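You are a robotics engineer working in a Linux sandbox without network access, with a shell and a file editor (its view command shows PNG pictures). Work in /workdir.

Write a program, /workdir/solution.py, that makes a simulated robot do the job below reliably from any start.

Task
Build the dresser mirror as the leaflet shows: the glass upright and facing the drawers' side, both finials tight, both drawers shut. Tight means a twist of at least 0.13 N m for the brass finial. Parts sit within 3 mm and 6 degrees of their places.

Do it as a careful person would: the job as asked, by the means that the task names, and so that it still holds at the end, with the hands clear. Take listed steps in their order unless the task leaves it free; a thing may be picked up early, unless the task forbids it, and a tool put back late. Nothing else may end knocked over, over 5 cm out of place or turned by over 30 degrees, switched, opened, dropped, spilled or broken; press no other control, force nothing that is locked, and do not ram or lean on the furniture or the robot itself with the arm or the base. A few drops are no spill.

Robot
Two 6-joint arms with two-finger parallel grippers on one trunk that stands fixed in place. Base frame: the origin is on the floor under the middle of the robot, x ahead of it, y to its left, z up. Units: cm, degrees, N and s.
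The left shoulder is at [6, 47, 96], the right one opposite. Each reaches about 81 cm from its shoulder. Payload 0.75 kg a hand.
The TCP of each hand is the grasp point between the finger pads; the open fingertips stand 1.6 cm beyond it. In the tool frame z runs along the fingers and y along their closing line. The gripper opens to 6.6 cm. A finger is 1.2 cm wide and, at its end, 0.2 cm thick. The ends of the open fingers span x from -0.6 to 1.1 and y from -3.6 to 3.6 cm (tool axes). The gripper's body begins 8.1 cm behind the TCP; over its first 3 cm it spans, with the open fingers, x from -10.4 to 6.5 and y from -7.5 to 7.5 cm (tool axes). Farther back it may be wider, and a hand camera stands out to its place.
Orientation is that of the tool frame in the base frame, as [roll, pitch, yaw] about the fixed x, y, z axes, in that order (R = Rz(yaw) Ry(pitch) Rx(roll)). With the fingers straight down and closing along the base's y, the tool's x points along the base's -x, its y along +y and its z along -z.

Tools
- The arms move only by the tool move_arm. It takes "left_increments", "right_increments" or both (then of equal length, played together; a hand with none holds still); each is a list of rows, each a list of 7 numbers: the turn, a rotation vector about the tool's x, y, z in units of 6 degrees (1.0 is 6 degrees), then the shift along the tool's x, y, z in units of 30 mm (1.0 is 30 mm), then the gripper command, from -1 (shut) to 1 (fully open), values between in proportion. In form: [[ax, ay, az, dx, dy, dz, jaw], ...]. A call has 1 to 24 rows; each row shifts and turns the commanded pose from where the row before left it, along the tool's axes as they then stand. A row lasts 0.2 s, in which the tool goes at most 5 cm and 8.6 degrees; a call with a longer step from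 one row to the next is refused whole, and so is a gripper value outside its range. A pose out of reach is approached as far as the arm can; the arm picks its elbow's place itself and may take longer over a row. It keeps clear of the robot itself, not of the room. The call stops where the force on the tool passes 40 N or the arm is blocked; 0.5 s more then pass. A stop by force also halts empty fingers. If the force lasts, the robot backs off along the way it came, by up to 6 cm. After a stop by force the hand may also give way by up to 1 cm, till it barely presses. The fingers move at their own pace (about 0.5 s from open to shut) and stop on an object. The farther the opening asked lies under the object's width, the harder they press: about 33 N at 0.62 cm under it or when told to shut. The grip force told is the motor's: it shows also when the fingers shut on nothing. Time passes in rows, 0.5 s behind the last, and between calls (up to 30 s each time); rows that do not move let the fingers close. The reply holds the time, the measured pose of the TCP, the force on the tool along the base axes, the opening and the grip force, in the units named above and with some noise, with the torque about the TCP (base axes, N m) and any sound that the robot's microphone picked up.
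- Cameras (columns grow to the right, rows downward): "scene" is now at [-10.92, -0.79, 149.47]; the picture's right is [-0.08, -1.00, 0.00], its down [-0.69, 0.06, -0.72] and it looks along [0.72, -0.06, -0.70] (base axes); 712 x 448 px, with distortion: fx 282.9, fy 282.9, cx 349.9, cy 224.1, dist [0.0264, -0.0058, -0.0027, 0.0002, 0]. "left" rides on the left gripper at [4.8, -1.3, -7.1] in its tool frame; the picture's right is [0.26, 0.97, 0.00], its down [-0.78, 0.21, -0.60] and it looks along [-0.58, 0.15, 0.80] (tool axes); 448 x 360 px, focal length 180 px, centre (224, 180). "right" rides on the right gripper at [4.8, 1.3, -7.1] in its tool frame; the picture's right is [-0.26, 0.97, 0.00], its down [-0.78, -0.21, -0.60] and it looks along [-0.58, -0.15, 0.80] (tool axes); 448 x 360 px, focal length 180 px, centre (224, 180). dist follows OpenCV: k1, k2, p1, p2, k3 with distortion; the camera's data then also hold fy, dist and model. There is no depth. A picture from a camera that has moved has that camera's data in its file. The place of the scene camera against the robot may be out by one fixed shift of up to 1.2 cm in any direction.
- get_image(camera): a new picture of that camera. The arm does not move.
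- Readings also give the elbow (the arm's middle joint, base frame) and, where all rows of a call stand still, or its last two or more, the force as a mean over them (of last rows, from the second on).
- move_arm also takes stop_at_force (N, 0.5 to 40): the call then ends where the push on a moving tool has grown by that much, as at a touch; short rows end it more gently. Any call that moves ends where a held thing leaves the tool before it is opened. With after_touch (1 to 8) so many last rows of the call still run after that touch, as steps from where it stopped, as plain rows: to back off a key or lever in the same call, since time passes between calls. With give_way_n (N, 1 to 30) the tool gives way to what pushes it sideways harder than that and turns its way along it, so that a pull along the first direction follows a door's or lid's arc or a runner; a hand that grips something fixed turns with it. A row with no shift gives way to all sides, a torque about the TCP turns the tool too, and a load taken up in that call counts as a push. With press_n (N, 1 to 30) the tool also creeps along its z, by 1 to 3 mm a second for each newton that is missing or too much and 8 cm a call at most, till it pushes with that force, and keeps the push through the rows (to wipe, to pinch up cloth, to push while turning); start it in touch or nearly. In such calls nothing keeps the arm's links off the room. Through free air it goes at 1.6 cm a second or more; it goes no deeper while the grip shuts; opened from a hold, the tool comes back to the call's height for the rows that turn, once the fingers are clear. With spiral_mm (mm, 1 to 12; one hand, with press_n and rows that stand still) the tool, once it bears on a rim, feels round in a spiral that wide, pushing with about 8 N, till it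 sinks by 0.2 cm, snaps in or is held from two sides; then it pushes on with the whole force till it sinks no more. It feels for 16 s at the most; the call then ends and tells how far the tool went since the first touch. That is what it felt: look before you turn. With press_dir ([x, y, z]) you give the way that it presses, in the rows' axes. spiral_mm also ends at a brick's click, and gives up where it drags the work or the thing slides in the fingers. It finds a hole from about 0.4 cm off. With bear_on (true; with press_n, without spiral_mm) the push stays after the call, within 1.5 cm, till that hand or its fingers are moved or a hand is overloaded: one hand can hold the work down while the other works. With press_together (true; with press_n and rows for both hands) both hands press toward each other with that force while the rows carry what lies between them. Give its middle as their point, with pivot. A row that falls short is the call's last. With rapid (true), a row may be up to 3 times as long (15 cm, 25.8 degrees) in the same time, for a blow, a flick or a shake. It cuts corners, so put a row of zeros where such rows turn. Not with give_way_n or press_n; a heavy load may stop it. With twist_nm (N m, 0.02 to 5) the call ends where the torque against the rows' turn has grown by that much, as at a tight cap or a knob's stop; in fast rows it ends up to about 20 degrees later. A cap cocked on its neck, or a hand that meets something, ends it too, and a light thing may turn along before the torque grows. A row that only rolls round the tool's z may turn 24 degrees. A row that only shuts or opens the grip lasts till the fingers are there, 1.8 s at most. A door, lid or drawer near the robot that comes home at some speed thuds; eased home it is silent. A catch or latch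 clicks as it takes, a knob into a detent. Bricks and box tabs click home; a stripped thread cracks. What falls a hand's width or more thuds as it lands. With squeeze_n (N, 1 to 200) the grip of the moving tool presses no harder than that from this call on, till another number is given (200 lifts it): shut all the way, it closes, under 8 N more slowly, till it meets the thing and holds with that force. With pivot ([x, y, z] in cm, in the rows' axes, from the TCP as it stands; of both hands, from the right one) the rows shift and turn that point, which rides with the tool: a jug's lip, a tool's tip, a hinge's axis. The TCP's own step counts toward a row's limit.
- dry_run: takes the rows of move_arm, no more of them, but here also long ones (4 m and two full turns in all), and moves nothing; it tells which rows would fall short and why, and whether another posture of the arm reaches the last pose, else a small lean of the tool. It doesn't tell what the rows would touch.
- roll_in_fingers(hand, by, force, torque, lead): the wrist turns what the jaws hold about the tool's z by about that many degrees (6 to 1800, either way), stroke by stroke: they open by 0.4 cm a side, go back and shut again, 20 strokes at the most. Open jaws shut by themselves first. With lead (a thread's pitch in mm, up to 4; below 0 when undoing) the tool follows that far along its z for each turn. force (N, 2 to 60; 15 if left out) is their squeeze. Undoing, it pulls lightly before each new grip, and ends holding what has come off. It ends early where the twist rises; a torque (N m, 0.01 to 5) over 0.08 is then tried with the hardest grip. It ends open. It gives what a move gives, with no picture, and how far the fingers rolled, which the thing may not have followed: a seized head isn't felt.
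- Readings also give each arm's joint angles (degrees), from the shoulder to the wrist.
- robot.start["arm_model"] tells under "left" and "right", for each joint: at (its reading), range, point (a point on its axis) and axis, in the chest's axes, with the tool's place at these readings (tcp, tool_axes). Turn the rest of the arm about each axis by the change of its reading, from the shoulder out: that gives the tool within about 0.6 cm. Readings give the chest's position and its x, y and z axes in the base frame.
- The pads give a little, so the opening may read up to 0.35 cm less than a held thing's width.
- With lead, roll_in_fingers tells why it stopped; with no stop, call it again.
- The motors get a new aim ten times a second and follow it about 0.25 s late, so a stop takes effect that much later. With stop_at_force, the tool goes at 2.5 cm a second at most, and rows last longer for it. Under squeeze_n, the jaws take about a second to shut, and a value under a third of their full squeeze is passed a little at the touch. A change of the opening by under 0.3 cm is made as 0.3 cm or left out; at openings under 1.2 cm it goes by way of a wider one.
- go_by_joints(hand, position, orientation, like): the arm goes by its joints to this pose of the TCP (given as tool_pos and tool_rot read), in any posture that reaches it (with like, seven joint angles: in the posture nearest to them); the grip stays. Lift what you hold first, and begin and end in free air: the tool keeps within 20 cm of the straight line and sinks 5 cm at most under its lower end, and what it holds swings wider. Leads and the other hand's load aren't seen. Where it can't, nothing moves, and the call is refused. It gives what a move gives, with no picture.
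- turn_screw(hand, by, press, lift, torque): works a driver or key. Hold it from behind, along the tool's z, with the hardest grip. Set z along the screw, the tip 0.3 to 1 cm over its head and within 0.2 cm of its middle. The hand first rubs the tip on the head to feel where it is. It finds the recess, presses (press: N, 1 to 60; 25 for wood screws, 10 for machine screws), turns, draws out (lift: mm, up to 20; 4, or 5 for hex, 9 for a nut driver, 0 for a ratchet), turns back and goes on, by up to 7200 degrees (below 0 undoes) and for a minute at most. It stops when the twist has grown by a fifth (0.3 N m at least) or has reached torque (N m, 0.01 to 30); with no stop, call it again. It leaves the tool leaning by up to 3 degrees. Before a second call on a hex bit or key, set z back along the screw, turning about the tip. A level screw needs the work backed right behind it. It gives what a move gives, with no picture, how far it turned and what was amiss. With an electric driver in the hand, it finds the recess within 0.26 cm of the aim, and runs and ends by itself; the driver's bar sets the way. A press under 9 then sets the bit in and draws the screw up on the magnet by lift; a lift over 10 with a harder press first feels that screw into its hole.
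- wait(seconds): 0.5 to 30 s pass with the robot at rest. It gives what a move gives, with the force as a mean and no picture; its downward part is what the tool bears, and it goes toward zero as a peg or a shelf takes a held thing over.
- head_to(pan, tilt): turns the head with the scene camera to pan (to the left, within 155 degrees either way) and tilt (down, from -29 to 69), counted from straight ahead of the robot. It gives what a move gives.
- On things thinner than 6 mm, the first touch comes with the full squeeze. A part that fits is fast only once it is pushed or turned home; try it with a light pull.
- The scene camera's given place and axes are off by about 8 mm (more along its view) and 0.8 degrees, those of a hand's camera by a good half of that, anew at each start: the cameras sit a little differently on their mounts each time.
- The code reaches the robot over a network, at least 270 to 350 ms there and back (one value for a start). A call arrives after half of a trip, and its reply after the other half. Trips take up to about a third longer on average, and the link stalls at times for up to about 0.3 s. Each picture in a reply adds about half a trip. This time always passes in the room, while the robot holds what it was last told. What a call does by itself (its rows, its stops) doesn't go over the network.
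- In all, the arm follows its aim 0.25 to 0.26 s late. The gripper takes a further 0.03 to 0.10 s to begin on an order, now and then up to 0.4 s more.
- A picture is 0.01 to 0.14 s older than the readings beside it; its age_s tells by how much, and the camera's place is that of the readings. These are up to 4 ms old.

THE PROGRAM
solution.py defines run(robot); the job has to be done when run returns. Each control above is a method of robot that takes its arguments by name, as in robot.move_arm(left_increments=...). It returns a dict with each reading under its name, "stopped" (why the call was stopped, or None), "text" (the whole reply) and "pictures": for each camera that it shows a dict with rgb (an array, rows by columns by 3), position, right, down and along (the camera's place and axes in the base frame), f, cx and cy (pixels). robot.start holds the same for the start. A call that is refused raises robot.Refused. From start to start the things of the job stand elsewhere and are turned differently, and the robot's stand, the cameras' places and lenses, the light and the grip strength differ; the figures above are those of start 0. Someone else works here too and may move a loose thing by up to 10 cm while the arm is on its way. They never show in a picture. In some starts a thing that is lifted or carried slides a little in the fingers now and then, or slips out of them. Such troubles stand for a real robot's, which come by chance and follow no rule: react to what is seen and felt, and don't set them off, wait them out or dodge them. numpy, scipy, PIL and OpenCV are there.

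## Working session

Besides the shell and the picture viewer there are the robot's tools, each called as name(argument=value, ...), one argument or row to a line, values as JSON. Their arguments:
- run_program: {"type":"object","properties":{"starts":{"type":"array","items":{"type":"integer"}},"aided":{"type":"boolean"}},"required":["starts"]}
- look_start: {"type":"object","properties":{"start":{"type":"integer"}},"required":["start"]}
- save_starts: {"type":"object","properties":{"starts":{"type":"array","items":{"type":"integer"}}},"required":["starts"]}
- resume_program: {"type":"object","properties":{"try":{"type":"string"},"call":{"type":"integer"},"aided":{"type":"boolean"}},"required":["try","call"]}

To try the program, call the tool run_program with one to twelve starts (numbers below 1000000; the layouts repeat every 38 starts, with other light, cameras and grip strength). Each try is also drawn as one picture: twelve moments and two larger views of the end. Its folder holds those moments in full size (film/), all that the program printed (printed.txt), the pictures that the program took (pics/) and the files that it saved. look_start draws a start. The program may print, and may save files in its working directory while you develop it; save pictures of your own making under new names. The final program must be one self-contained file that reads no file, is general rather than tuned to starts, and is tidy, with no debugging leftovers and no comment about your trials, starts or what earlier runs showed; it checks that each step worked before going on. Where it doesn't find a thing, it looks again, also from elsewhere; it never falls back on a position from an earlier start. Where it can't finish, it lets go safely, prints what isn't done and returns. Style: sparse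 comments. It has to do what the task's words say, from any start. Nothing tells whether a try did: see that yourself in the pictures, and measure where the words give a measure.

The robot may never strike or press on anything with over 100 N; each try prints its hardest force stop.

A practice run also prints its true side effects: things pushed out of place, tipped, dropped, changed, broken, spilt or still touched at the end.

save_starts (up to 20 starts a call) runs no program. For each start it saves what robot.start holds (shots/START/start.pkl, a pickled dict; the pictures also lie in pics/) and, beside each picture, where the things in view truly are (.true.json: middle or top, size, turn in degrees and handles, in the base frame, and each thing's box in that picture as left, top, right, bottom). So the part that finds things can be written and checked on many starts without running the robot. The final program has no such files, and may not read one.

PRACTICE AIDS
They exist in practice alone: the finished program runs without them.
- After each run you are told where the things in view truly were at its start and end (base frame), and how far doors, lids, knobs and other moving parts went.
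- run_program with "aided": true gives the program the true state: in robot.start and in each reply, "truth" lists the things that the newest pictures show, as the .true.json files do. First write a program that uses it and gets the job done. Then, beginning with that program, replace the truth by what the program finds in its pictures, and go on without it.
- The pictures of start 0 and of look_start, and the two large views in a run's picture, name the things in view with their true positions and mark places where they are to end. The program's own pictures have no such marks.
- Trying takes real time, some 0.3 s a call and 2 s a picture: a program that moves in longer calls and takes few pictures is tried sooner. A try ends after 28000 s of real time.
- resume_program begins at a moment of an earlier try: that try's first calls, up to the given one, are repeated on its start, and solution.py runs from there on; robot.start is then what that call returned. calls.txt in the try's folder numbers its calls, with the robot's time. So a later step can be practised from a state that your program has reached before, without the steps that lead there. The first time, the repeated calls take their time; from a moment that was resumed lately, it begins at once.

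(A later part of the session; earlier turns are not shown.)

```bash
cd /workdir/dev; cat src/p_build.py
```

```text
# ---------------------------------------------------------------- the job

STUD_TOP = UPRIGHT_LENGTH + STUD
SEATS = {
    "upright": [shift(s * MORTISE_X, MORTISE_Y, PLINTH_TOP) @ turn(Z, (s > 0) * math.pi) for s in (1, -1)],
    "mirror": [shift(0, MORTISE_Y, PLINTH_TOP + GROOVE_END + 0.26 - PIN_Z)],
    "rail": [shift(0, MORTISE_Y, PLINTH_TOP + UPRIGHT_LENGTH)],
    "finial": [shift(s * MORTISE_X, MORTISE_Y, PLINTH_TOP + UPRIGHT_LENGTH + RAIL_BASE) for s in (1, -1)],
    "drawer": [shift(s * DRAWER_X, PLINTH_FRONT, DRAWER_Z) for s in (1, -1)],
}
# Offsets from the seat along the plinth's axes: where a part is first looked at, lined up, and let go.
APPROACHES = {"upright": [(0, 0, 5), (0, 0, 2.5), (0, 0, 0)],
              "mirror": [(0, -3.2, 8.9), (0, 0, 8.5), (0, 0, 0)],
              "rail": [(0, 0, 4.0), (0, 0, 2.85), (0, 0, 0)],
              "finial": [(0, 0, 2.8), (0, 0, 1.75), (0, 0, 0)],
              "drawer": [(0, -10.5, 1.5), (0, -9.1, 0.18), (0, -3.6, 0.1)]}
# The points of a part that have to meet their counterparts.
MATING = {"upright": [(0, 0, -TENON)], "mirror": [(s * 8.0, 0, PIN_Z) for s in BOTH], "finial": [(0, 0, 0)],
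          "rail": [(s * MORTISE_X, 0, 0) for s in BOTH], "drawer": [(0, DRAWER_LENGTH, 1.5)]}


# entry: how far from its seat a part first meets the others; beyond: how far the hand aims past the seat
Fitting = collections.namedtuple("Fitting", "direction tolerance entry beyond seated")
FITS = {"upright": Fitting(-Z, 0.13, TENON, 0.8, 0.25), "mirror": Fitting(-Z, 0.12, 7.78, 0.2, 0.6),
        "rail": Fitting(-Z, 0.09, STUD, 0.3, 0.25), "finial": Fitting(-Z, 0.07, STUD - RAIL_BASE, 0.0, 1.0),
        "drawer": Fitting(Y, 0.12, DRAWER_LENGTH, 0, 0.2)}
# Distance and slope from which the other hand watches.
VIEWS = {"upright": (15, 30), "mirror": (19, 35), "rail": (19, 30), "finial": (13, 15), "drawer": (15, 45)}
STROKE, TIGHT = 320 * DEG, 0.17
ORDER, MOST_STEPS = ("upright", "mirror", "rail", "finial", "drawer"), 16


def ways_to(part, plinth, seats):
    return np.array([plinth @ shifts(APPROACHES[part.kind]) @ T for seat in seats for T in alike(part, seat)])


class Builder(Handler):
    def place_plinth(self):
        for _ in range(10):
            goal = work_spot(self)
            if awkwardness(self, plinth_state(self)) < awkwardness(self, goal) + 1.2 + 0.4 * self.plinth.attempts:
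                return
            way, hit, stretches = plan_slide(self, goal)
            say('slide', plinth_state(self), goal, [p.kind for p in hit], [(a.name, g, len(p)) for a, g, p in stretches])
            final = self.board.pose() @ ground_poses(goal)
            poses, halves = plinth_hull(self, way)
            keep_off = [(poses[:, 0], np.tile(halves + 1, (len(way), 1))), moved(final, boxes([-15, 15, -22, 13, 0, 5]))]
            hit += [p for p in self.parts if p.kind in SMALL and p.known and p not in hit
                    and clearance(p.hull(), moved(final, boxes([-13.5, 13.5, -19, 12, 0, 5]))) < 0.5]
            for part in hit:
                self.bring(part, ways_to(part, final, SEATS[part.kind]), keep_off)
            if not hit:
                self.slide(*stretches[0])
        raise Trouble("the plinth does not come within reach")

    def slide(self, arm, g, poses):
        """Drags the plinth by the wall of a mortise."""
        plinth = self.plinth
        self.take(arm, plinth, g)
        plinth.attempts += 1
        start = arm.pose()
        path = inverse(arm.side, shift(z=-0.1) @ poses @ inv(poses[0]) @ start)
        if np.isnan(path).any():
            raise Trouble("the plinth cannot be dragged that far")
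        for piece in np.array_split(path, math.ceil(len(path) / 9)):
            arm.follow(arm.paced(np.vstack([arm.angles(), piece]), 1.0, 4.0))
            self.unsettle(plinth, 1)
            self.look(arm)
        # The plinth trails the hand, so the hand goes on by what is missing.
        missing = np.clip(gap(plinth.pose(), poses[-1]), -spread6((1, 1, 0), (0, 0, 5)), spread6((1, 1, 0), (0, 0, 5)))
        beyond = inverse(arm.side, nudged(plinth.pose(), missing) @ inv(plinth.pose()) @ forward(arm.side, path[-1]))
        if np.isfinite(beyond).all():
            arm.follow(arm.paced([path[-1], beyond], 0.5, 2))
        self.come_to_rest(plinth)
        self.let_go(arm, arm.grasp.opening, 3.0)
        self.look(arm)
        self.look()

    def seat_of(self, part):
        """Where the part belongs, given how the uprights really stand."""
        P = self.plinth.pose()
        T = P @ part.seat
        if part.kind in ("upright", "drawer"):
            return T
        top = (0, 0, UPRIGHT_LENGTH if part.kind == "mirror" else STUD_TOP)
        planned, real = np.moveaxis([(apply(P @ u.seat, top), apply(u.pose(), top)) for u in self.of_kind("upright")], 1, 0)
        if part.kind == "finial":
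            return shift(*(real - planned)[np.linalg.norm(planned - T[:3, 3], axis=1).argmin()] * (1, 1, 0)) @ T
        skewed = wrap(heading(real[1] - real[0]) - heading(planned[1] - planned[0]))
        return nudged(T, np.array([*(real - planned).mean(0)[:2], 0, 0, 0, skewed]))

    def misfit(self, part):
        """How far each mating point is from its place, along the plinth's axes."""
        points = MATING[part.kind]
        return (apply(part.pose(), points) - apply(self.seat_of(part), points)) @ self.plinth.pose()[:3, :3]

    def tool_at(self, arm, offset, tilt=np.zeros(3)):
        """The hand's pose for the held part at an offset from its seat, tilted about its first mating point."""
        R, seat = self.plinth.pose()[:3, :3], self.seat_of(arm.held)
        pivot = shift(*apply(seat, MATING[arm.held.kind][0]))
        return pose(rot(R @ tilt), R @ offset + pivot[:3, 3]) @ inv(pivot) @ seat @ inv(arm.held.mean)

    def look_twice(self, arm):
        self.look(arm)
        self.look(self.other(arm))
        if self.plinth.doubted:
            raise Trouble("the plinth is not where it was")

    def watch_joint(self, arm, gazes):
        """Brings the other hand's camera to bear on the held part's mating points, from a new direction."""
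        part, helper = arm.held, self.other(arm)
        lined_up = shift(*self.plinth.pose()[:3, :3] @ APPROACHES[part.kind][1]) @ self.seat_of(part)
        points = apply(lined_up, MATING[part.kind])
        # The holding hand's own camera tells least across its closing line.
        blind = heading(arm.pose()[:3, 1]) + math.pi / 2
        self.watch(helper, [*points, *(points - Z)], *VIEWS[part.kind], [(blind, 4)] + [(g, 2) for g in gazes[-1:]])
        gazes.append(heading(points.mean(0) - helper.camera.pose()[:3, 3]))
        say('  gaze off blind', round(abs(wrap(2 * (gazes[-1] - blind))) / 2 / DEG))
        self.look(helper)

    def present(self, part):
        """Brings a part to the start of its way in; returns the arm."""
        taken = [p.seat[0, 3] for p in self.of_kind(part.kind) if p.fitted and p is not part]
        seats = [T for T in SEATS[part.kind] if all(abs(T[0, 3] - x) > 1 for x in taken)]
        if part.kind == "upright" and part.attempts < 3:
            seats = seats[-1:]
        arm, k = self.bring(part, ways_to(part, self.plinth.pose(), seats))
        part.seat = [T for seat in seats for T in alike(part, seat)][k]
        self.go_to_pose(arm, self.tool_at(arm, APPROACHES[part.kind][0]))
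        if not self.sits_well(arm):
            raise Trouble(f"the {part.kind} has shifted in the fingers")
        return arm

    def line_up(self, arm, offset, tilt, tolerance):
        """Brings the held part to an offset from its seat, until both cameras agree that it is there."""
        part = arm.held
        direction = self.plinth.pose()[:3, :3] @ FITS[part.kind].direction
        for attempt in range(7):
            self.approach(arm, self.tool_at(arm, offset, tilt), direction, gain=2 / (attempt + 2.5))
            if not attempt:
                self.look_twice(arm)
            say('  lined', np.round(self.misfit(part) - offset, 2).tolist())
            if np.linalg.norm((self.misfit(part) - offset) / tolerance, axis=1).max() < 0.8 + 0.1 * attempt:
                return

    def advance(self, arm, tools, cm, keep_lead=False):
        """Moves the held part where it may touch, and looks where it has got to."""
        for start, end in zip(tools, tools[1:]):
            arm.follow(arm.line(end, cm, 1.5, start), keep_lead and start is tools[0])
            say('  felt', np.round(self.misfit(arm.held), 2).tolist())
        self.unsettle(self.plinth, 0.2)
        self.unsettle(arm.held, 0.5)
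        self.look(self.other(arm))
        self.look(arm)
        say('  misfit', np.round(self.misfit(arm.held), 2).tolist())

    def corner_first(self, arm, attempt):
        """Offsets and tilts by which one corner of the tenon dips into the mortise and slides into its corner."""
        outward = (arm.pose()[:3, 3] - SHOULDER * (1, arm.side, 1)) @ self.plinth.pose()[:3, :3]
        ways = [[(along * corner + (TENON + height) * Z, np.cross(Z, corner) * degrees * DEG)
                 for along, height, degrees in ((-0.25, 0.5, 5), (-0.25, -0.25, 5), (0.3, -0.5, 5), (0.15, -0.9, 0))]
                for corner in sorted((x * X + y * Y for x in BOTH for y in BOTH), key=lambda c: -c @ outward)]
        ways = [way for way in ways if all(self.has_room(arm, self.tool_at(arm, *stop)) for stop in way)]
        return ways[attempt // 2 % len(ways)] if ways else None

    def enter(self, arm):
        """Starts the held part into its place; returns the offset that it has reached."""
        part, fit, gazes = arm.held, FITS[arm.held.kind], []
        lined_up, direction = np.array(APPROACHES[part.kind][1]), fit.direction
        for attempt, wander in enumerate([(0, 0), (0, 0), (0, 0), (0, 1), (0, -1), (1, 0), (-1, 0)]):
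            if attempt:
                arm.follow(arm.line(self.tool_at(arm, lined_up - direction)))
            for fitted in self.parts:
                if fitted.fitted:
                    self.unsettle(fitted, 0.3)
            if attempt < 3 or attempt == 5:
                self.watch_joint(arm, gazes)
            if part.kind == "mirror" and not attempt:
                self.approach(arm, self.tool_at(arm, (0, -2.4, 8.7)), -Z)
                self.look_twice(arm)
            start = lined_up + 1.2 * fit.tolerance * (wander @ np.eye(3)[direction == 0])
            straight = [(start, np.zeros(3)), (start + direction * (0.7 - start @ direction - fit.entry), np.zeros(3))]
            way = part.kind == "upright" and self.corner_first(arm, attempt) or straight
            self.line_up(arm, *way[0], np.where(direction == 0, fit.tolerance, 0.3))
            checkpoint(self, 'lined')
            self.advance(arm, [self.tool_at(arm, *stop) for stop in way], 0.25, keep_lead=True)
            if (-self.misfit(part) @ direction).max() < fit.entry - 0.3:
                return self.misfit(part).mean(0)
        raise Trouble(f"the {part.kind} does not go into its place")

    def draw_out(self, arm):
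        """Takes the held part straight back if it is some way into its place."""
        fit, offset = FITS[arm.held.kind], self.misfit(arm.held).mean(0)
        out = -offset @ fit.direction
        if norm(np.cross(offset, fit.direction)) < 1.5 and out < fit.entry + 1.5:
            back = self.plinth.pose()[:3, :3] @ fit.direction * (out - fit.entry - 1.5)
            arm.follow(arm.line(shift(*back) @ arm.pose(), 0.5))

    def jostled(self):
        """Allows for a touch of the plinth and of what is fitted to it."""
        self.unsettle(self.plinth, 0.3)
        for part in self.parts:
            if part.fitted:
                self.unsettle(part, 1)

    def release(self, arm):
        """Lets go of a part that sits in its place, and looks how it stays."""
        part = arm.held
        part.attach(self.plinth)
        part.fitted = True
        self.jostled()
        self.let_go(arm, arm.grasp.opening)
        self.look_twice(arm)
        say('  released', deg6(gap(part.seat, part.mean)))

    def lower_into_place(self, part):
        """Upright, mirror, rail and finial: lines the part up, presses it down and lets go."""
        arm, fit = self.present(part), FITS[part.kind]
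        reached = self.enter(arm)
        for extra in (0, 0.5, 1):
            end = reached * (1, 1, 0) - Z * (fit.beyond + extra)
            self.advance(arm, [self.tool_at(arm, reached), self.tool_at(arm, end)], 0.4)
            reached = self.misfit(part).mean(0)
            if self.misfit(part)[:, 2].max() < fit.seated:
                return self.release(arm)
        raise Trouble(f"the {part.kind} does not go all the way down")

    def wound_up(self, arm, part):
        """The grasp on a finial from above, with the wrist rolled back for a full stroke."""
        grasp, foot = nth(GRASPS["finial"], 0), pose(None, part.pose()[:3, 3])
        toward = unit(np.cross(Z, SHOULDER * (1, arm.side, 1) - foot[:3, 3]))
        leaning = np.array([foot @ turn(toward, lean * DEG) for lean in range(8)])
        q = inverse(arm.side, shift(z=2.2) @ leaning @ grasp.pick)
        k = (strain(q * (1, 1, 1, 1, 1, 0)) + 0.4 * np.arange(8)).argmin()
        if np.isnan(q[k]).any():
            raise Trouble("the finial is out of reach from above")
        return grasp._replace(pick=inv(part.pose()) @ leaning[k] @ turn(Z, STROKE / 2 - arm.side * q[k, 5]) @ grasp.pick)

    def tighten(self, part):
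        """Screws a finial down, stroke by stroke, until it sits on the rail and twice withstands the twist."""
        arm, firm = self.nearest_arm(part.middle()), 0
        self.reach_for(arm, part, self.wound_up(arm, part), STAND_OFF, 2.2)
        for _ in range(14):
            grasp = self.wound_up(arm, part)
            angle, step, torque = (45 * DEG, 4 * DEG, TIGHT + 0.05) if firm else (STROKE, 15 * DEG, TIGHT)
            rolled, stopped = arm.screw(angle, (PAD_X, 0, 0), step, torque)
            gripped = abs(arm.opening - grasp.width) < 0.3
            say('  screw %.0f' % (rolled / DEG), stopped, 'twist %.2f' % arm.twist, arm.opening, arm.pose()[:3, 3])
            firm = firm + 1 if gripped and (stopped and "torque" in stopped or arm.twist > TIGHT) else 0
            arm.wind_back(-rolled, grasp.opening)
            part.turns += gripped * rolled / (2 * math.pi)
            part.mean = part.mean @ shift(z=-PITCH * gripped * rolled / (2 * math.pi))
            self.jostled()
            self.look(arm)
            say('  finial', np.round(self.misfit(part), 2), part.turns)
            if firm >= 2 and (self.misfit(part)[0, 2] < 0.3 or part.turns > 5):
                return self.let_go(arm, grasp.opening, 3.0)
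            if firm >= 3 or part.doubted:
                break
            for attempt in range(3):
                goal = part.pose() @ self.wound_up(arm, part).pick
                self.approach(arm, goal, -Z, gain=0.6)
                if norm(gap(arm.pose(), goal)[:3] / (0.2, 0.2, 0.3)) < 1:
                    break
        self.let_go(arm, grasp.opening, 3.0)
        raise Trouble("the finial does not screw down")

    def put_in(self, part):
        """Slides a drawer in as far as the fingers let it go."""
        arm = self.present(part)
        reached = self.enter(arm)
        self.advance(arm, [self.tool_at(arm, reached), self.tool_at(arm, APPROACHES["drawer"][2])], 0.6)
        if self.misfit(part)[0, 1] < -4.6:
            raise Trouble("the drawer sticks")
        self.release(arm)

    def push_home(self, part):
        out = -self.misfit(part)[0, 1]
        way = self.plinth.pose() @ shifts(np.outer((-out - 3, 0), Y)) @ part.seat
        costs = np.array([grasp_costs(arm, PUSHES.tool, PUSHES.opening, way[None], self.obstacles(but=[part]))[0]
                          for arm in self.arms])
        if not np.isfinite(costs).any():
            raise Trouble("no hand can push the drawer home")
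        a, g = np.unravel_index(costs.argmin(), costs.shape)
        arm, push = self.arms[a], nth(PUSHES, g)
        say('push', arm.name, g, costs.min())

        def tool(y):
            return self.plinth.pose() @ shift(y=y) @ part.seat @ push.tool

        self.withdraw(self.other(arm))
        arm.jaw = push.opening
        self.go_to_pose(arm, tool(-out - 3))
        self.confirm(arm, part)
        for beyond in (0.15, 0.35, 0.6, 0.9):
            self.approach(arm, tool(-out - 0.8), self.plinth.pose()[:3, 1])
            arm.follow(arm.line(tool(beyond), 0.3, start=tool(-out - 0.8)))
            pushed = apply(inv(tool(0)), arm.pose()[:3, 3]) @ push.tool[:3, :3].T
            arm.follow(arm.line(tool(-3)))
            part.reset(self.plinth, shift(y=min(pushed[1], 0)) @ part.seat, spread6((0.1, 0.25, 0.08), 1))
            self.unsettle(self.plinth, 0.5)
            self.look(arm)
            out = -self.misfit(part)[0, 1]
            say('  pushed', pushed, deg6(gap(part.seat, part.mean)))
            if out < 0.12:
                return
        raise Trouble("the drawer does not shut")

    def inspect(self, part):
        """Looks at a fitted part from up to three sides, until a picture bears it out."""
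        arm, gazes = self.nearest_arm(part.middle()), []
        self.withdraw(self.other(arm))
        for _ in range(3):
            self.unsettle(part, 1)
            self.watch(arm, part.landmarks(), 20, 35, gazes)
            gazes.append((heading(part.middle() - arm.camera.pose()[:3, 3]), 3))
            support = self.look(arm).support[part]
            say('  inspect', part.kind, support)
            part.doubted = support.amount < 15 or support.share < 0.58
            if not part.doubted:
                return

    def empty(self, arm):
        part = arm.held
        if part is self.plinth or part and not arm.holds():
            self.come_to_rest(part, 3 * FLAT)
            part.doubted = True
            self.let_go(arm, arm.grasp.opening, 3.0)
        elif part:
            try:
                if part.seat is not None:
                    self.draw_out(arm)
                self.put_away(arm)
            except Trouble:
                if arm.holds():
                    self.set_down(arm)
                self.empty(arm)

    def regain(self):
        """After trouble: empties the hands and finds what is in doubt."""
        if not self.board.known:
            self.find_board()
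        for arm in self.arms:
            self.empty(arm)
        for part in self.parts:
            if part.doubted and part.fitted:
                self.inspect(part)
            if part.doubted:
                part.known = part.fitted = part.done = False
        self.survey()

    def check(self):
        """Looks the finished piece over from both sides, and takes back what is not right."""
        for arm in self.arms:
            self.withdraw(self.other(arm))
            self.watch(arm, np.vstack([p.middle() for p in self.parts]), 27, 35)
            self.jostled()
            self.look(arm)
        for arm in self.arms:
            self.withdraw(arm)
        self.look()
        for part in self.parts[1:]:
            off = gap(part.seat, part.mean)
            say('  final', part.kind, deg6(off), part.doubted)
            part.done = not part.doubted and (part.kind != "drawer" or off[1] > -0.25)

    def step(self):
        """Does the next thing on the leaflet."""
        left = [p for p in self.parts[1:] if not p.done]
        part = min(left, key=lambda p: (ORDER.index(p.kind), not p.fitted, p.attempts, p.middle()[0]))
        part.attempts += 1
        for needed in (self.plinth, part):
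            if not needed.known:
                raise Trouble(f"the {needed.kind} is not in sight")
        if not any(p.fitted for p in self.parts):
            self.place_plinth()
        if part.kind == "drawer":
            if not part.fitted:
                self.put_in(part)
            self.push_home(part)
        else:
            if not part.fitted:
                self.lower_into_place(part)
            if part.kind == "finial":
                self.tighten(part)
        part.done = True
        if len(left) == 1:
            self.check()

    def unfinished(self):
        return [p.kind for p in self.parts[1:] if not p.done]


def run(robot):
    builder, setbacks = Builder(robot), (Trouble, robot.Refused, ValueError, np.linalg.LinAlgError)
    for _ in range(MOST_STEPS):
        try:
            builder.regain()
            checkpoint(builder, 'step')
            builder.step()
        except setbacks as setback:
            say('TROUBLE', setback if isinstance(setback, Trouble) else traceback.format_exc())
            print(f"Trying again: {setback}.")
        if not builder.unfinished():
            break
    for action, arm in itertools.product((builder.empty, builder.withdraw), builder.arms):
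        with contextlib.suppress(*setbacks):
            action(arm)
    print("Not done: " + ", ".join(builder.unfinished()) if builder.unfinished() else "The dresser mirror is built.")
```

```bash
cd /workdir/dev; cat src/a_geometry.py src/b_solids.py src/c_parts.py src/d_robot.py
```

```text
"""Builds the dresser mirror: uprights, mirror, crest rail, finials, drawers.

Parts are found by fitting solid models to the edges in the pictures. One Kalman filter holds the
parts' poses together with the errors of the arms and cameras. Units: cm, N, radians.
"""
import collections
import contextlib
import itertools
import math

import cv2
import numpy as np
from scipy import ndimage
from scipy.sparse import csgraph
from scipy.spatial.transform import Rotation

DEG = math.pi / 180
X, Y, Z = np.eye(3)


# ---------------------------------------------------------------- geometry

def norm(v):
    return float(np.linalg.norm(v))


def unit(v):
    return np.asarray(v, float) / norm(v)


def rot(v):
    return cv2.Rodrigues(np.asarray(v, float))[0]


def rotvec(R):
    return Rotation.from_matrix(R).as_rotvec()


def pose(R=None, p=(0, 0, 0)):
    T = np.eye(4)
    if R is not None:
        T[:3, :3] = R
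    T[:3, 3] = p
    return T


def shift(x=0.0, y=0.0, z=0.0):
    return pose(None, (x, y, z))


def turn(axis, angle):
    return pose(rot(np.asarray(axis, float) * angle))


def inv(T):
    out = np.zeros(T.shape)
    out[..., :3, :3] = np.swapaxes(T[..., :3, :3], -1, -2)
    out[..., :3, 3:] = -out[..., :3, :3] @ T[..., :3, 3:]
    out[..., 3, 3] = 1
    return out


def apply(T, points):
    """One point or an array of points under one pose or an array of poses."""
    points = np.asarray(points, float)
    offset = T[..., :3, 3] if points.ndim == 1 else T[..., None, :3, 3]
    return points @ np.swapaxes(T[..., :3, :3], -1, -2) + offset


def frame(z, x):
    """Rotation with the given z axis and its x axis as near to x as can be."""
    z = unit(z)
    x = unit(np.asarray(x, float) - z * np.dot(x, z))
    return np.column_stack([x, np.cross(z, x), z])


def nudged(T, d):
    """T shifted by d[:3] and turned about its own origin by d[3:], both along the outer axes."""
    return pose(rot(d[3:]) @ T[:3, :3], T[:3, 3] + d[:3])


def gap(A, B):
    """The nudge that takes A to B."""
    return np.concatenate([B[:3, 3] - A[:3, 3], rotvec(B[:3, :3] @ A[:3, :3].T)])


def blend(A, B, t):
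    return nudged(A, gap(A, B) * t)


def angle_between(a, b):
    return math.acos(np.clip(np.dot(unit(a), unit(b)), -1, 1))


def heading(v):
    return math.atan2(v[1], v[0])


def wrap(a):
    return (a + math.pi) % (2 * math.pi) - math.pi


def skew(v):
    return np.array([[0, -v[2], v[1]], [v[2], 0, -v[0]], [-v[1], v[0], 0]])


def adjoint(T):
    """Maps a small shift and turn along T's own axes to a twist about the base's origin."""
    R = T[:3, :3]
    return np.block([[R, skew(T[:3, 3]) @ R], [np.zeros((3, 3)), R]])


def spins(axis, angles):
    """Poses that turn about axis number 0, 1 or 2 by each of the angles."""
    angles = np.asarray(angles, float)
    T = np.tile(np.eye(4), angles.shape + (1, 1))
    i, j = (axis + 1) % 3, (axis + 2) % 3
    T[..., i, i] = T[..., j, j] = np.cos(angles)
    T[..., j, i] = np.sin(angles)
    T[..., i, j] = -T[..., j, i]
    return T


def shifts(points):
    T = np.tile(np.eye(4), np.shape(points)[:-1] + (1, 1))
    T[..., :3, 3] = points
    return T




# ---------------------------------------------------------------- solid models

NOTHING, WOOD, PALE, BRASS, BOARD, TABLE, HOLE, GLASS, ROBOT = range(9)


class Solid:
    """Convex body between two matching rings of corners."""

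    def __init__(self, a, b, material):
        a, b = np.asarray(a, float), np.asarray(b, float)
        n = len(a)
        self.material = material
        self.corners = np.vstack([a, b])
        self.centre = self.corners.mean(0)
        self.radius = np.linalg.norm(self.corners - self.centre, axis=1).max()
        a2, b2 = np.roll(a, -1, 0), np.roll(b, -1, 0)
        normals = np.vstack([np.cross(a2 - b, b2 - a), np.cross(a, a2).sum(0), np.cross(b, b2).sum(0)])
        normals /= np.linalg.norm(normals, axis=1, keepdims=True)
        anchors = np.vstack([(a + a2 + b + b2) / 4, a[:1], b[:1]])
        self.normals = normals * np.sign(((anchors - self.centre) * normals).sum(1))[:, None]
        self.offsets = (self.normals * anchors).sum(1)
        self.edges = [e for i in range(n) for e in
                      ((a[i], b[i], i, (i - 1) % n), (a[i], a2[i], i, n), (b[i], b2[i], i, n + 1))]


def box(x0, x1, y0, y1, z0, z1, material, taper=0.0):
    def ring(z, d):
        return [(x0 + d, y0 + d, z), (x1 - d, y0 + d, z), (x1 - d, y1 - d, z), (x0 + d, y1 - d, z)]
    return [Solid(ring(z0, 0), ring(z1, taper), material)]


def lathe(profile, material, at=np.eye(4), sides=16):
    t = np.arange(sides) * 2 * math.pi / sides
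    rings = [apply(at, np.column_stack([r * np.cos(t), r * np.sin(t), np.full(sides, z)])) for z, r in profile]
    return [Solid(a, b, material) for a, b in zip(rings, rings[1:])]


def arch(half, thick, base, side, top, material):
    """Board standing in the xz plane whose top is a circular arc."""
    rise = top - side
    r = (half * half + rise * rise) / (2 * rise)
    outline = [(x, top - r + math.sqrt(r * r - x * x)) for x in np.linspace(-half, half, 11)]
    outline += [(half, base), (-half, base)]
    return [Solid(*[[(x, y, z) for x, z in outline] for y in (-thick / 2, thick / 2)], material)]


class Shape:
    """Solids with points strung along their edges."""

    def __init__(self, solids, spacing=0.2):
        self.solids = solids
        self.corners = np.vstack([s.corners for s in solids])
        self.low, self.high = self.corners.min(0), self.corners.max(0)
        rows = []
        for s in solids:
            for p, q, f, g in s.edges:
                n = max(1, round(norm(q - p) / spacing + 0.013))
                t = (np.arange(n)[:, None] + 0.5) / n
                rest = np.concatenate([unit(q - p), s.normals[f], s.normals[g]])
                rows.append(np.hstack([p + t * (q - p), np.tile(rest, (n, 1))]))
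        self.points, self.tangents, self.face_a, self.face_b = np.split(np.vstack(rows), 4, axis=1)
        self.sharp = (self.face_a * self.face_b).sum(1) < 0.8

    def outline(self, eye):
        """Indices of the points on creases or on the silhouette, as seen from eye."""
        a = ((eye - self.points) * self.face_a).sum(1) > 0
        b = ((eye - self.points) * self.face_b).sum(1) > 0
        return np.flatnonzero((a != b) | (a & self.sharp))

    def depth_inside(self, points):
        """How far each point lies inside the shape; negative outside."""
        return np.max([(s.offsets - points @ s.normals.T).min(1) for s in self.solids], axis=0)


def cast(items, eye, rays):
    """Distance, material, normal and item number of what each unit ray from eye meets first."""
    n = len(rays)
    depth, material, normal, owner = np.full(n, 1e4), np.zeros(n, int), np.zeros((n, 3)), np.full(n, -1)
    for k, (shape, T) in enumerate(items):
        o, d = apply(inv(T), eye), rays @ T[:3, :3]
        for s in shape.solids:
            c = s.centre - o
            reach = c @ c - s.radius ** 2
            i = np.flatnonzero(d @ c > math.sqrt(reach)) if reach > 0 else np.arange(n)
            if not len(i):
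                continue
            slope = d[i] @ s.normals.T
            slope[slope == 0] = 1e-12
            t = (s.offsets - s.normals @ o) / slope
            entering = np.where(slope < 0, t, -1e9)
            face = entering.argmax(1)
            near = entering[np.arange(len(i)), face]
            hit = (near > 0) & (near < np.where(slope > 0, t, 1e9).min(1)) & (near < depth[i])
            i = i[hit]
            depth[i], material[i], owner[i] = near[hit], s.material, k
            normal[i] = s.normals[face[hit]] @ T[:3, :3].T
    return depth, material, normal, owner
# ---------------------------------------------------------------- the kit

PLINTH_TOP, UPRIGHT_LENGTH, TENON, STUD, RAIL_BASE = 5.8, 16.5, 2.0, 2.4, 1.1
MORTISE_X, MORTISE_Y, GROOVE_END, PIN_Z = 8.8, 1.2, 8.72, 7.38
DRAWER_X, DRAWER_Z, DRAWER_LENGTH, PLINTH_FRONT = 3.5, 1.35, 8.6, -5.2
FINIAL_BELT, PITCH, BOARD_THICKNESS = 2.1, 0.1, 0.9
BLOCKS = (25.03, 11.5)
BOTH = (-1, 1)


def plinth_solids():
    solids = box(-11.2, 11.2, -5.2, 5.2, 0.16, PLINTH_TOP, WOOD)
    for s in BOTH:
        x = s * MORTISE_X
        solids += box(x - 0.73, x + 0.73, MORTISE_Y - 0.73, MORTISE_Y + 0.73, 5.79, 5.805, HOLE)
        solids += box(s * 0.55, s * 6.47, -5.205, -5.19, 1.33, 4.77, HOLE)
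    return solids


def upright_solids():
    """Origin at the tenon's shoulder, groove toward +x."""
    solids = box(-1.1, 1.1, -1, 1, 0, GROOVE_END, WOOD) + box(-1.1, 0.52, -1, 1, GROOVE_END, UPRIGHT_LENGTH, WOOD)
    for s in BOTH:
        solids += box(0.52, 1.1, s * 0.42, s, GROOVE_END, UPRIGHT_LENGTH, WOOD)
    solids += box(-0.73, 0.73, -0.73, 0.73, 0, -TENON, PALE, taper=0.05)
    return solids + lathe([(UPRIGHT_LENGTH, 0.26), (UPRIGHT_LENGTH + STUD, 0.26)], BRASS, sides=12)


def mirror_solids():
    """Origin at the middle of the lower edge, glass toward -y."""
    solids = arch(6.02, 1.28, 11.95, 13.04, 14.2, WOOD) + box(-6.02, 6.02, -0.65, 0.65, 0.1, 1.26, WOOD)
    solids += box(-6.02, 6.02, -0.1, 0, 1.26, 11.95, GLASS) + box(-6.02, 6.02, 0, 0.1, 1.26, 11.95, GLASS)
    for s in BOTH:
        solids += box(s * 6.02, s * 7.19, -0.7, 0.7, 0, 13.18, WOOD)
        solids += lathe([(7.19, 0.26), (8.2, 0.26)], BRASS, shift(z=PIN_Z) @ turn(Y, s * 90 * DEG), 12)
    return solids


def rail_solids():
    solids = box(-10.4, 10.4, -1.2, 1.2, 0, RAIL_BASE, WOOD) + arch(4.91, 1.16, 1.05, RAIL_BASE, 3.6, WOOD)
    for s in BOTH:
        solids += lathe([(-0.005, 0.38), (RAIL_BASE + 0.005, 0.38)], HOLE, shift(s * MORTISE_X), 12)
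    return solids


def drawer_solids():
    """Origin at the bottom behind the front panel, box toward +y."""
    solids = box(-3.2, 3.2, -0.6, 0, 0, 3.6, WOOD) + box(-2.74, 2.74, 0, DRAWER_LENGTH, 0, 0.4, PALE)
    solids += box(-2.74, 2.74, DRAWER_LENGTH - 0.4, DRAWER_LENGTH, 0, 3.1, PALE)
    for s in BOTH:
        solids += box(s * 2.34, s * 2.74, 0, DRAWER_LENGTH, 0, 3.1, PALE)
    knob = [(0, 0.25), (0.45, 0.25), (1.05, 0.6), (1.5, 0.52)]
    return solids + lathe(knob, BRASS, shift(0, -0.6, 1.82) @ turn(X, 90 * DEG), 12)


def finial_solids():
    """Origin in the middle of the foot."""
    body = [(0, 0.9), (0.35, 0.9), (0.7, 0.6), (1.55, 1.2), (2.65, 1.2), (3.0, 0.75), (3.25, 0.25), (3.5, 0.35),
            (3.7, 0.12)]
    return lathe(body, BRASS, sides=20) + lathe([(-0.005, 0.28), (0.01, 0.28)], HOLE, sides=12)


def board_solids():
    """Origin in the middle of the top, x along it to the robot's right."""
    solids = box(-37, 37, -16, 16, -BOARD_THICKNESS, 0, BOARD)
    for x in (-29, -19):
        solids += box(x - 0.5, x + 0.5, -13, -3, 0, 0.8, PALE)
    for s, t in itertools.product(BOTH, BOTH):
        x = BLOCKS[0] + 5 * s
        solids += box(x - 0.8, x + 0.8, BLOCKS[1] + 0.75 * t, BLOCKS[1] + 1.96 * t, 0, 1.6, PALE)
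    for x in (27, 33):
        solids += lathe([(0, 0.27), (1.0, 0.27)], PALE, shift(x, -9), 12)
    return solids


SHAPES = {"plinth": Shape(plinth_solids()), "upright": Shape(upright_solids()), "mirror": Shape(mirror_solids()),
          "rail": Shape(rail_solids()), "drawer": Shape(drawer_solids()), "finial": Shape(finial_solids(), 0.1),
          "board": Shape(board_solids(), 0.3)}


# ---------------------------------------------------------------- the robot's build

SIDES = {"left": 1, "right": -1}
LOWER = np.radians([-175, -104, 2, -175, -105, -175])
UPPER = np.radians([175, 70, 178, 175, 126, 175])
SHOULDER, ELBOW, FOREARM, HAND = np.array([6.0, 47.0, 96.0]), np.array([5.955, 0, 30.0]), 30.0, 19.975
FLANGE = pose(rot(Y * 90 * DEG), (HAND, 0, 0))
FULL_OPENING = 6.6


def links(side, q):
    """Frames behind the six joints and the tool's frame, for one or many sets of joint angles."""
    q = np.moveaxis(np.asarray(q, float), -1, 0)
    steps = [shift(*SHOULDER * (1, side, 1)) @ spins(2, -side * q[0]), spins(1, q[1]),
             shift(*ELBOW) @ spins(1, q[2] - 90 * DEG), shift(FOREARM) @ spins(0, -side * q[3]),
             spins(1, q[4]), spins(0, -side * q[5]), FLANGE]
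    return list(itertools.accumulate(steps, np.matmul))


def forward(side, q):
    return links(side, q)[-1]


def inverse(side, T):
    """Joint angles with the wrist bent forward, for one or many tool poses; NaN where out of reach."""
    w = T[..., :3, 3] - HAND * T[..., :3, 2] - SHOULDER * (1, side, 1)
    yaw, out, up = np.arctan2(w[..., 1], w[..., 0]), np.hypot(w[..., 0], w[..., 1]), w[..., 2]
    upper, span = norm(ELBOW), np.hypot(out, up)
    cosine = (upper ** 2 + span ** 2 - FOREARM ** 2) / (2 * upper * span)
    lean = np.arctan2(out, up) - np.arccos(np.clip(cosine, -1, 1))
    slope = np.arctan2(out - upper * np.sin(lean), up - upper * np.cos(lean))
    shoulder = lean - math.atan2(ELBOW[0], ELBOW[2])
    M = inv(spins(2, yaw) @ spins(1, slope - 90 * DEG)) @ T @ inv(FLANGE)
    q = np.stack([-side * yaw, shoulder, slope - shoulder, -side * np.arctan2(M[..., 1, 0], -M[..., 2, 0]),
                  np.arccos(np.clip(M[..., 0, 0], -1, 1)), -side * np.arctan2(M[..., 0, 1], M[..., 0, 2])], axis=-1)
    return np.where((cosine < 1)[..., None], q, np.nan)


def screws(side, q):
    """Twist of the tool about the base's origin for each joint, as columns."""
    frames = links(side, q)
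    axes = np.array([sign * T[:3, k] for T, k, sign in zip(frames, (2, 1, 1, 0, 1, 0), (-side, 1, 1, -side, 1, -side))])
    return np.hstack([np.cross([T[:3, 3] for T in frames[:6]], axes), axes]).T


def posture_change(a, b):
    return np.abs(a - b) @ (1, 1, 1, 1, 1, 0.05)


def camera_mount(side):
    return pose(frame([-0.5765, 0.153 * side, 0.803], [0.256 * side, 0.9665, 0]), (4.84, -1.22 * side, -7.14))


def finger_shape(s):
    """The finger on side s of the tool's y, with the jaws shut."""
    tip = [(0.15, -0.11 * s, 1.94), (0.81, -0.11 * s, 1.65), (0.81, 0.01 * s, 1.65), (0.15, 0.01 * s, 1.94)]
    root = [(-1.82, 0.43 * s, -3.5), (1.83, 0.43 * s, -3.5), (1.83, 2.34 * s, -3.5), (-1.82, 2.34 * s, -3.5)]
    return Shape([Solid(tip, root, ROBOT)])


def knuckle_shape(s):
    side_view = [(-1.9, -3.2), (1.8, -3.2), (2.4, -4.4), (2.5, -5.2), (2.2, -8.1), (-2.4, -8.1), (-2.4, -5.4)]
    return Shape([Solid(*[[(x, s * y, z) for x, z in side_view] for y in (0.35, 2.7)], ROBOT)], 10)


FINGERS = {s: finger_shape(s) for s in BOTH}
KNUCKLES = {s: knuckle_shape(s) for s in BOTH}
HAND_BOXES = [(-2.7, 2.7, -7.5, 7.5, -11.1, -8.1), (2.7, 6.5, -3.2, 3.2, -10.5, -6.2),
              (-11.5, -2.7, -2.3, 2.3, -15, -9.0), (-2.7, 2.7, -2.7, 2.7, -22, -11.1)]
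FOREARM_BOX, UPPER_ARM_BOX = (-32, 2, -3.5, 3.5, -3.5, 3.5), (-3, 8, -4, 4, -3, 33)
HAND_SHAPE = Shape([s for b in HAND_BOXES for s in box(*b, ROBOT)], 10)
FOREARM_SHAPE = Shape(box(*FOREARM_BOX, ROBOT), 10)
```

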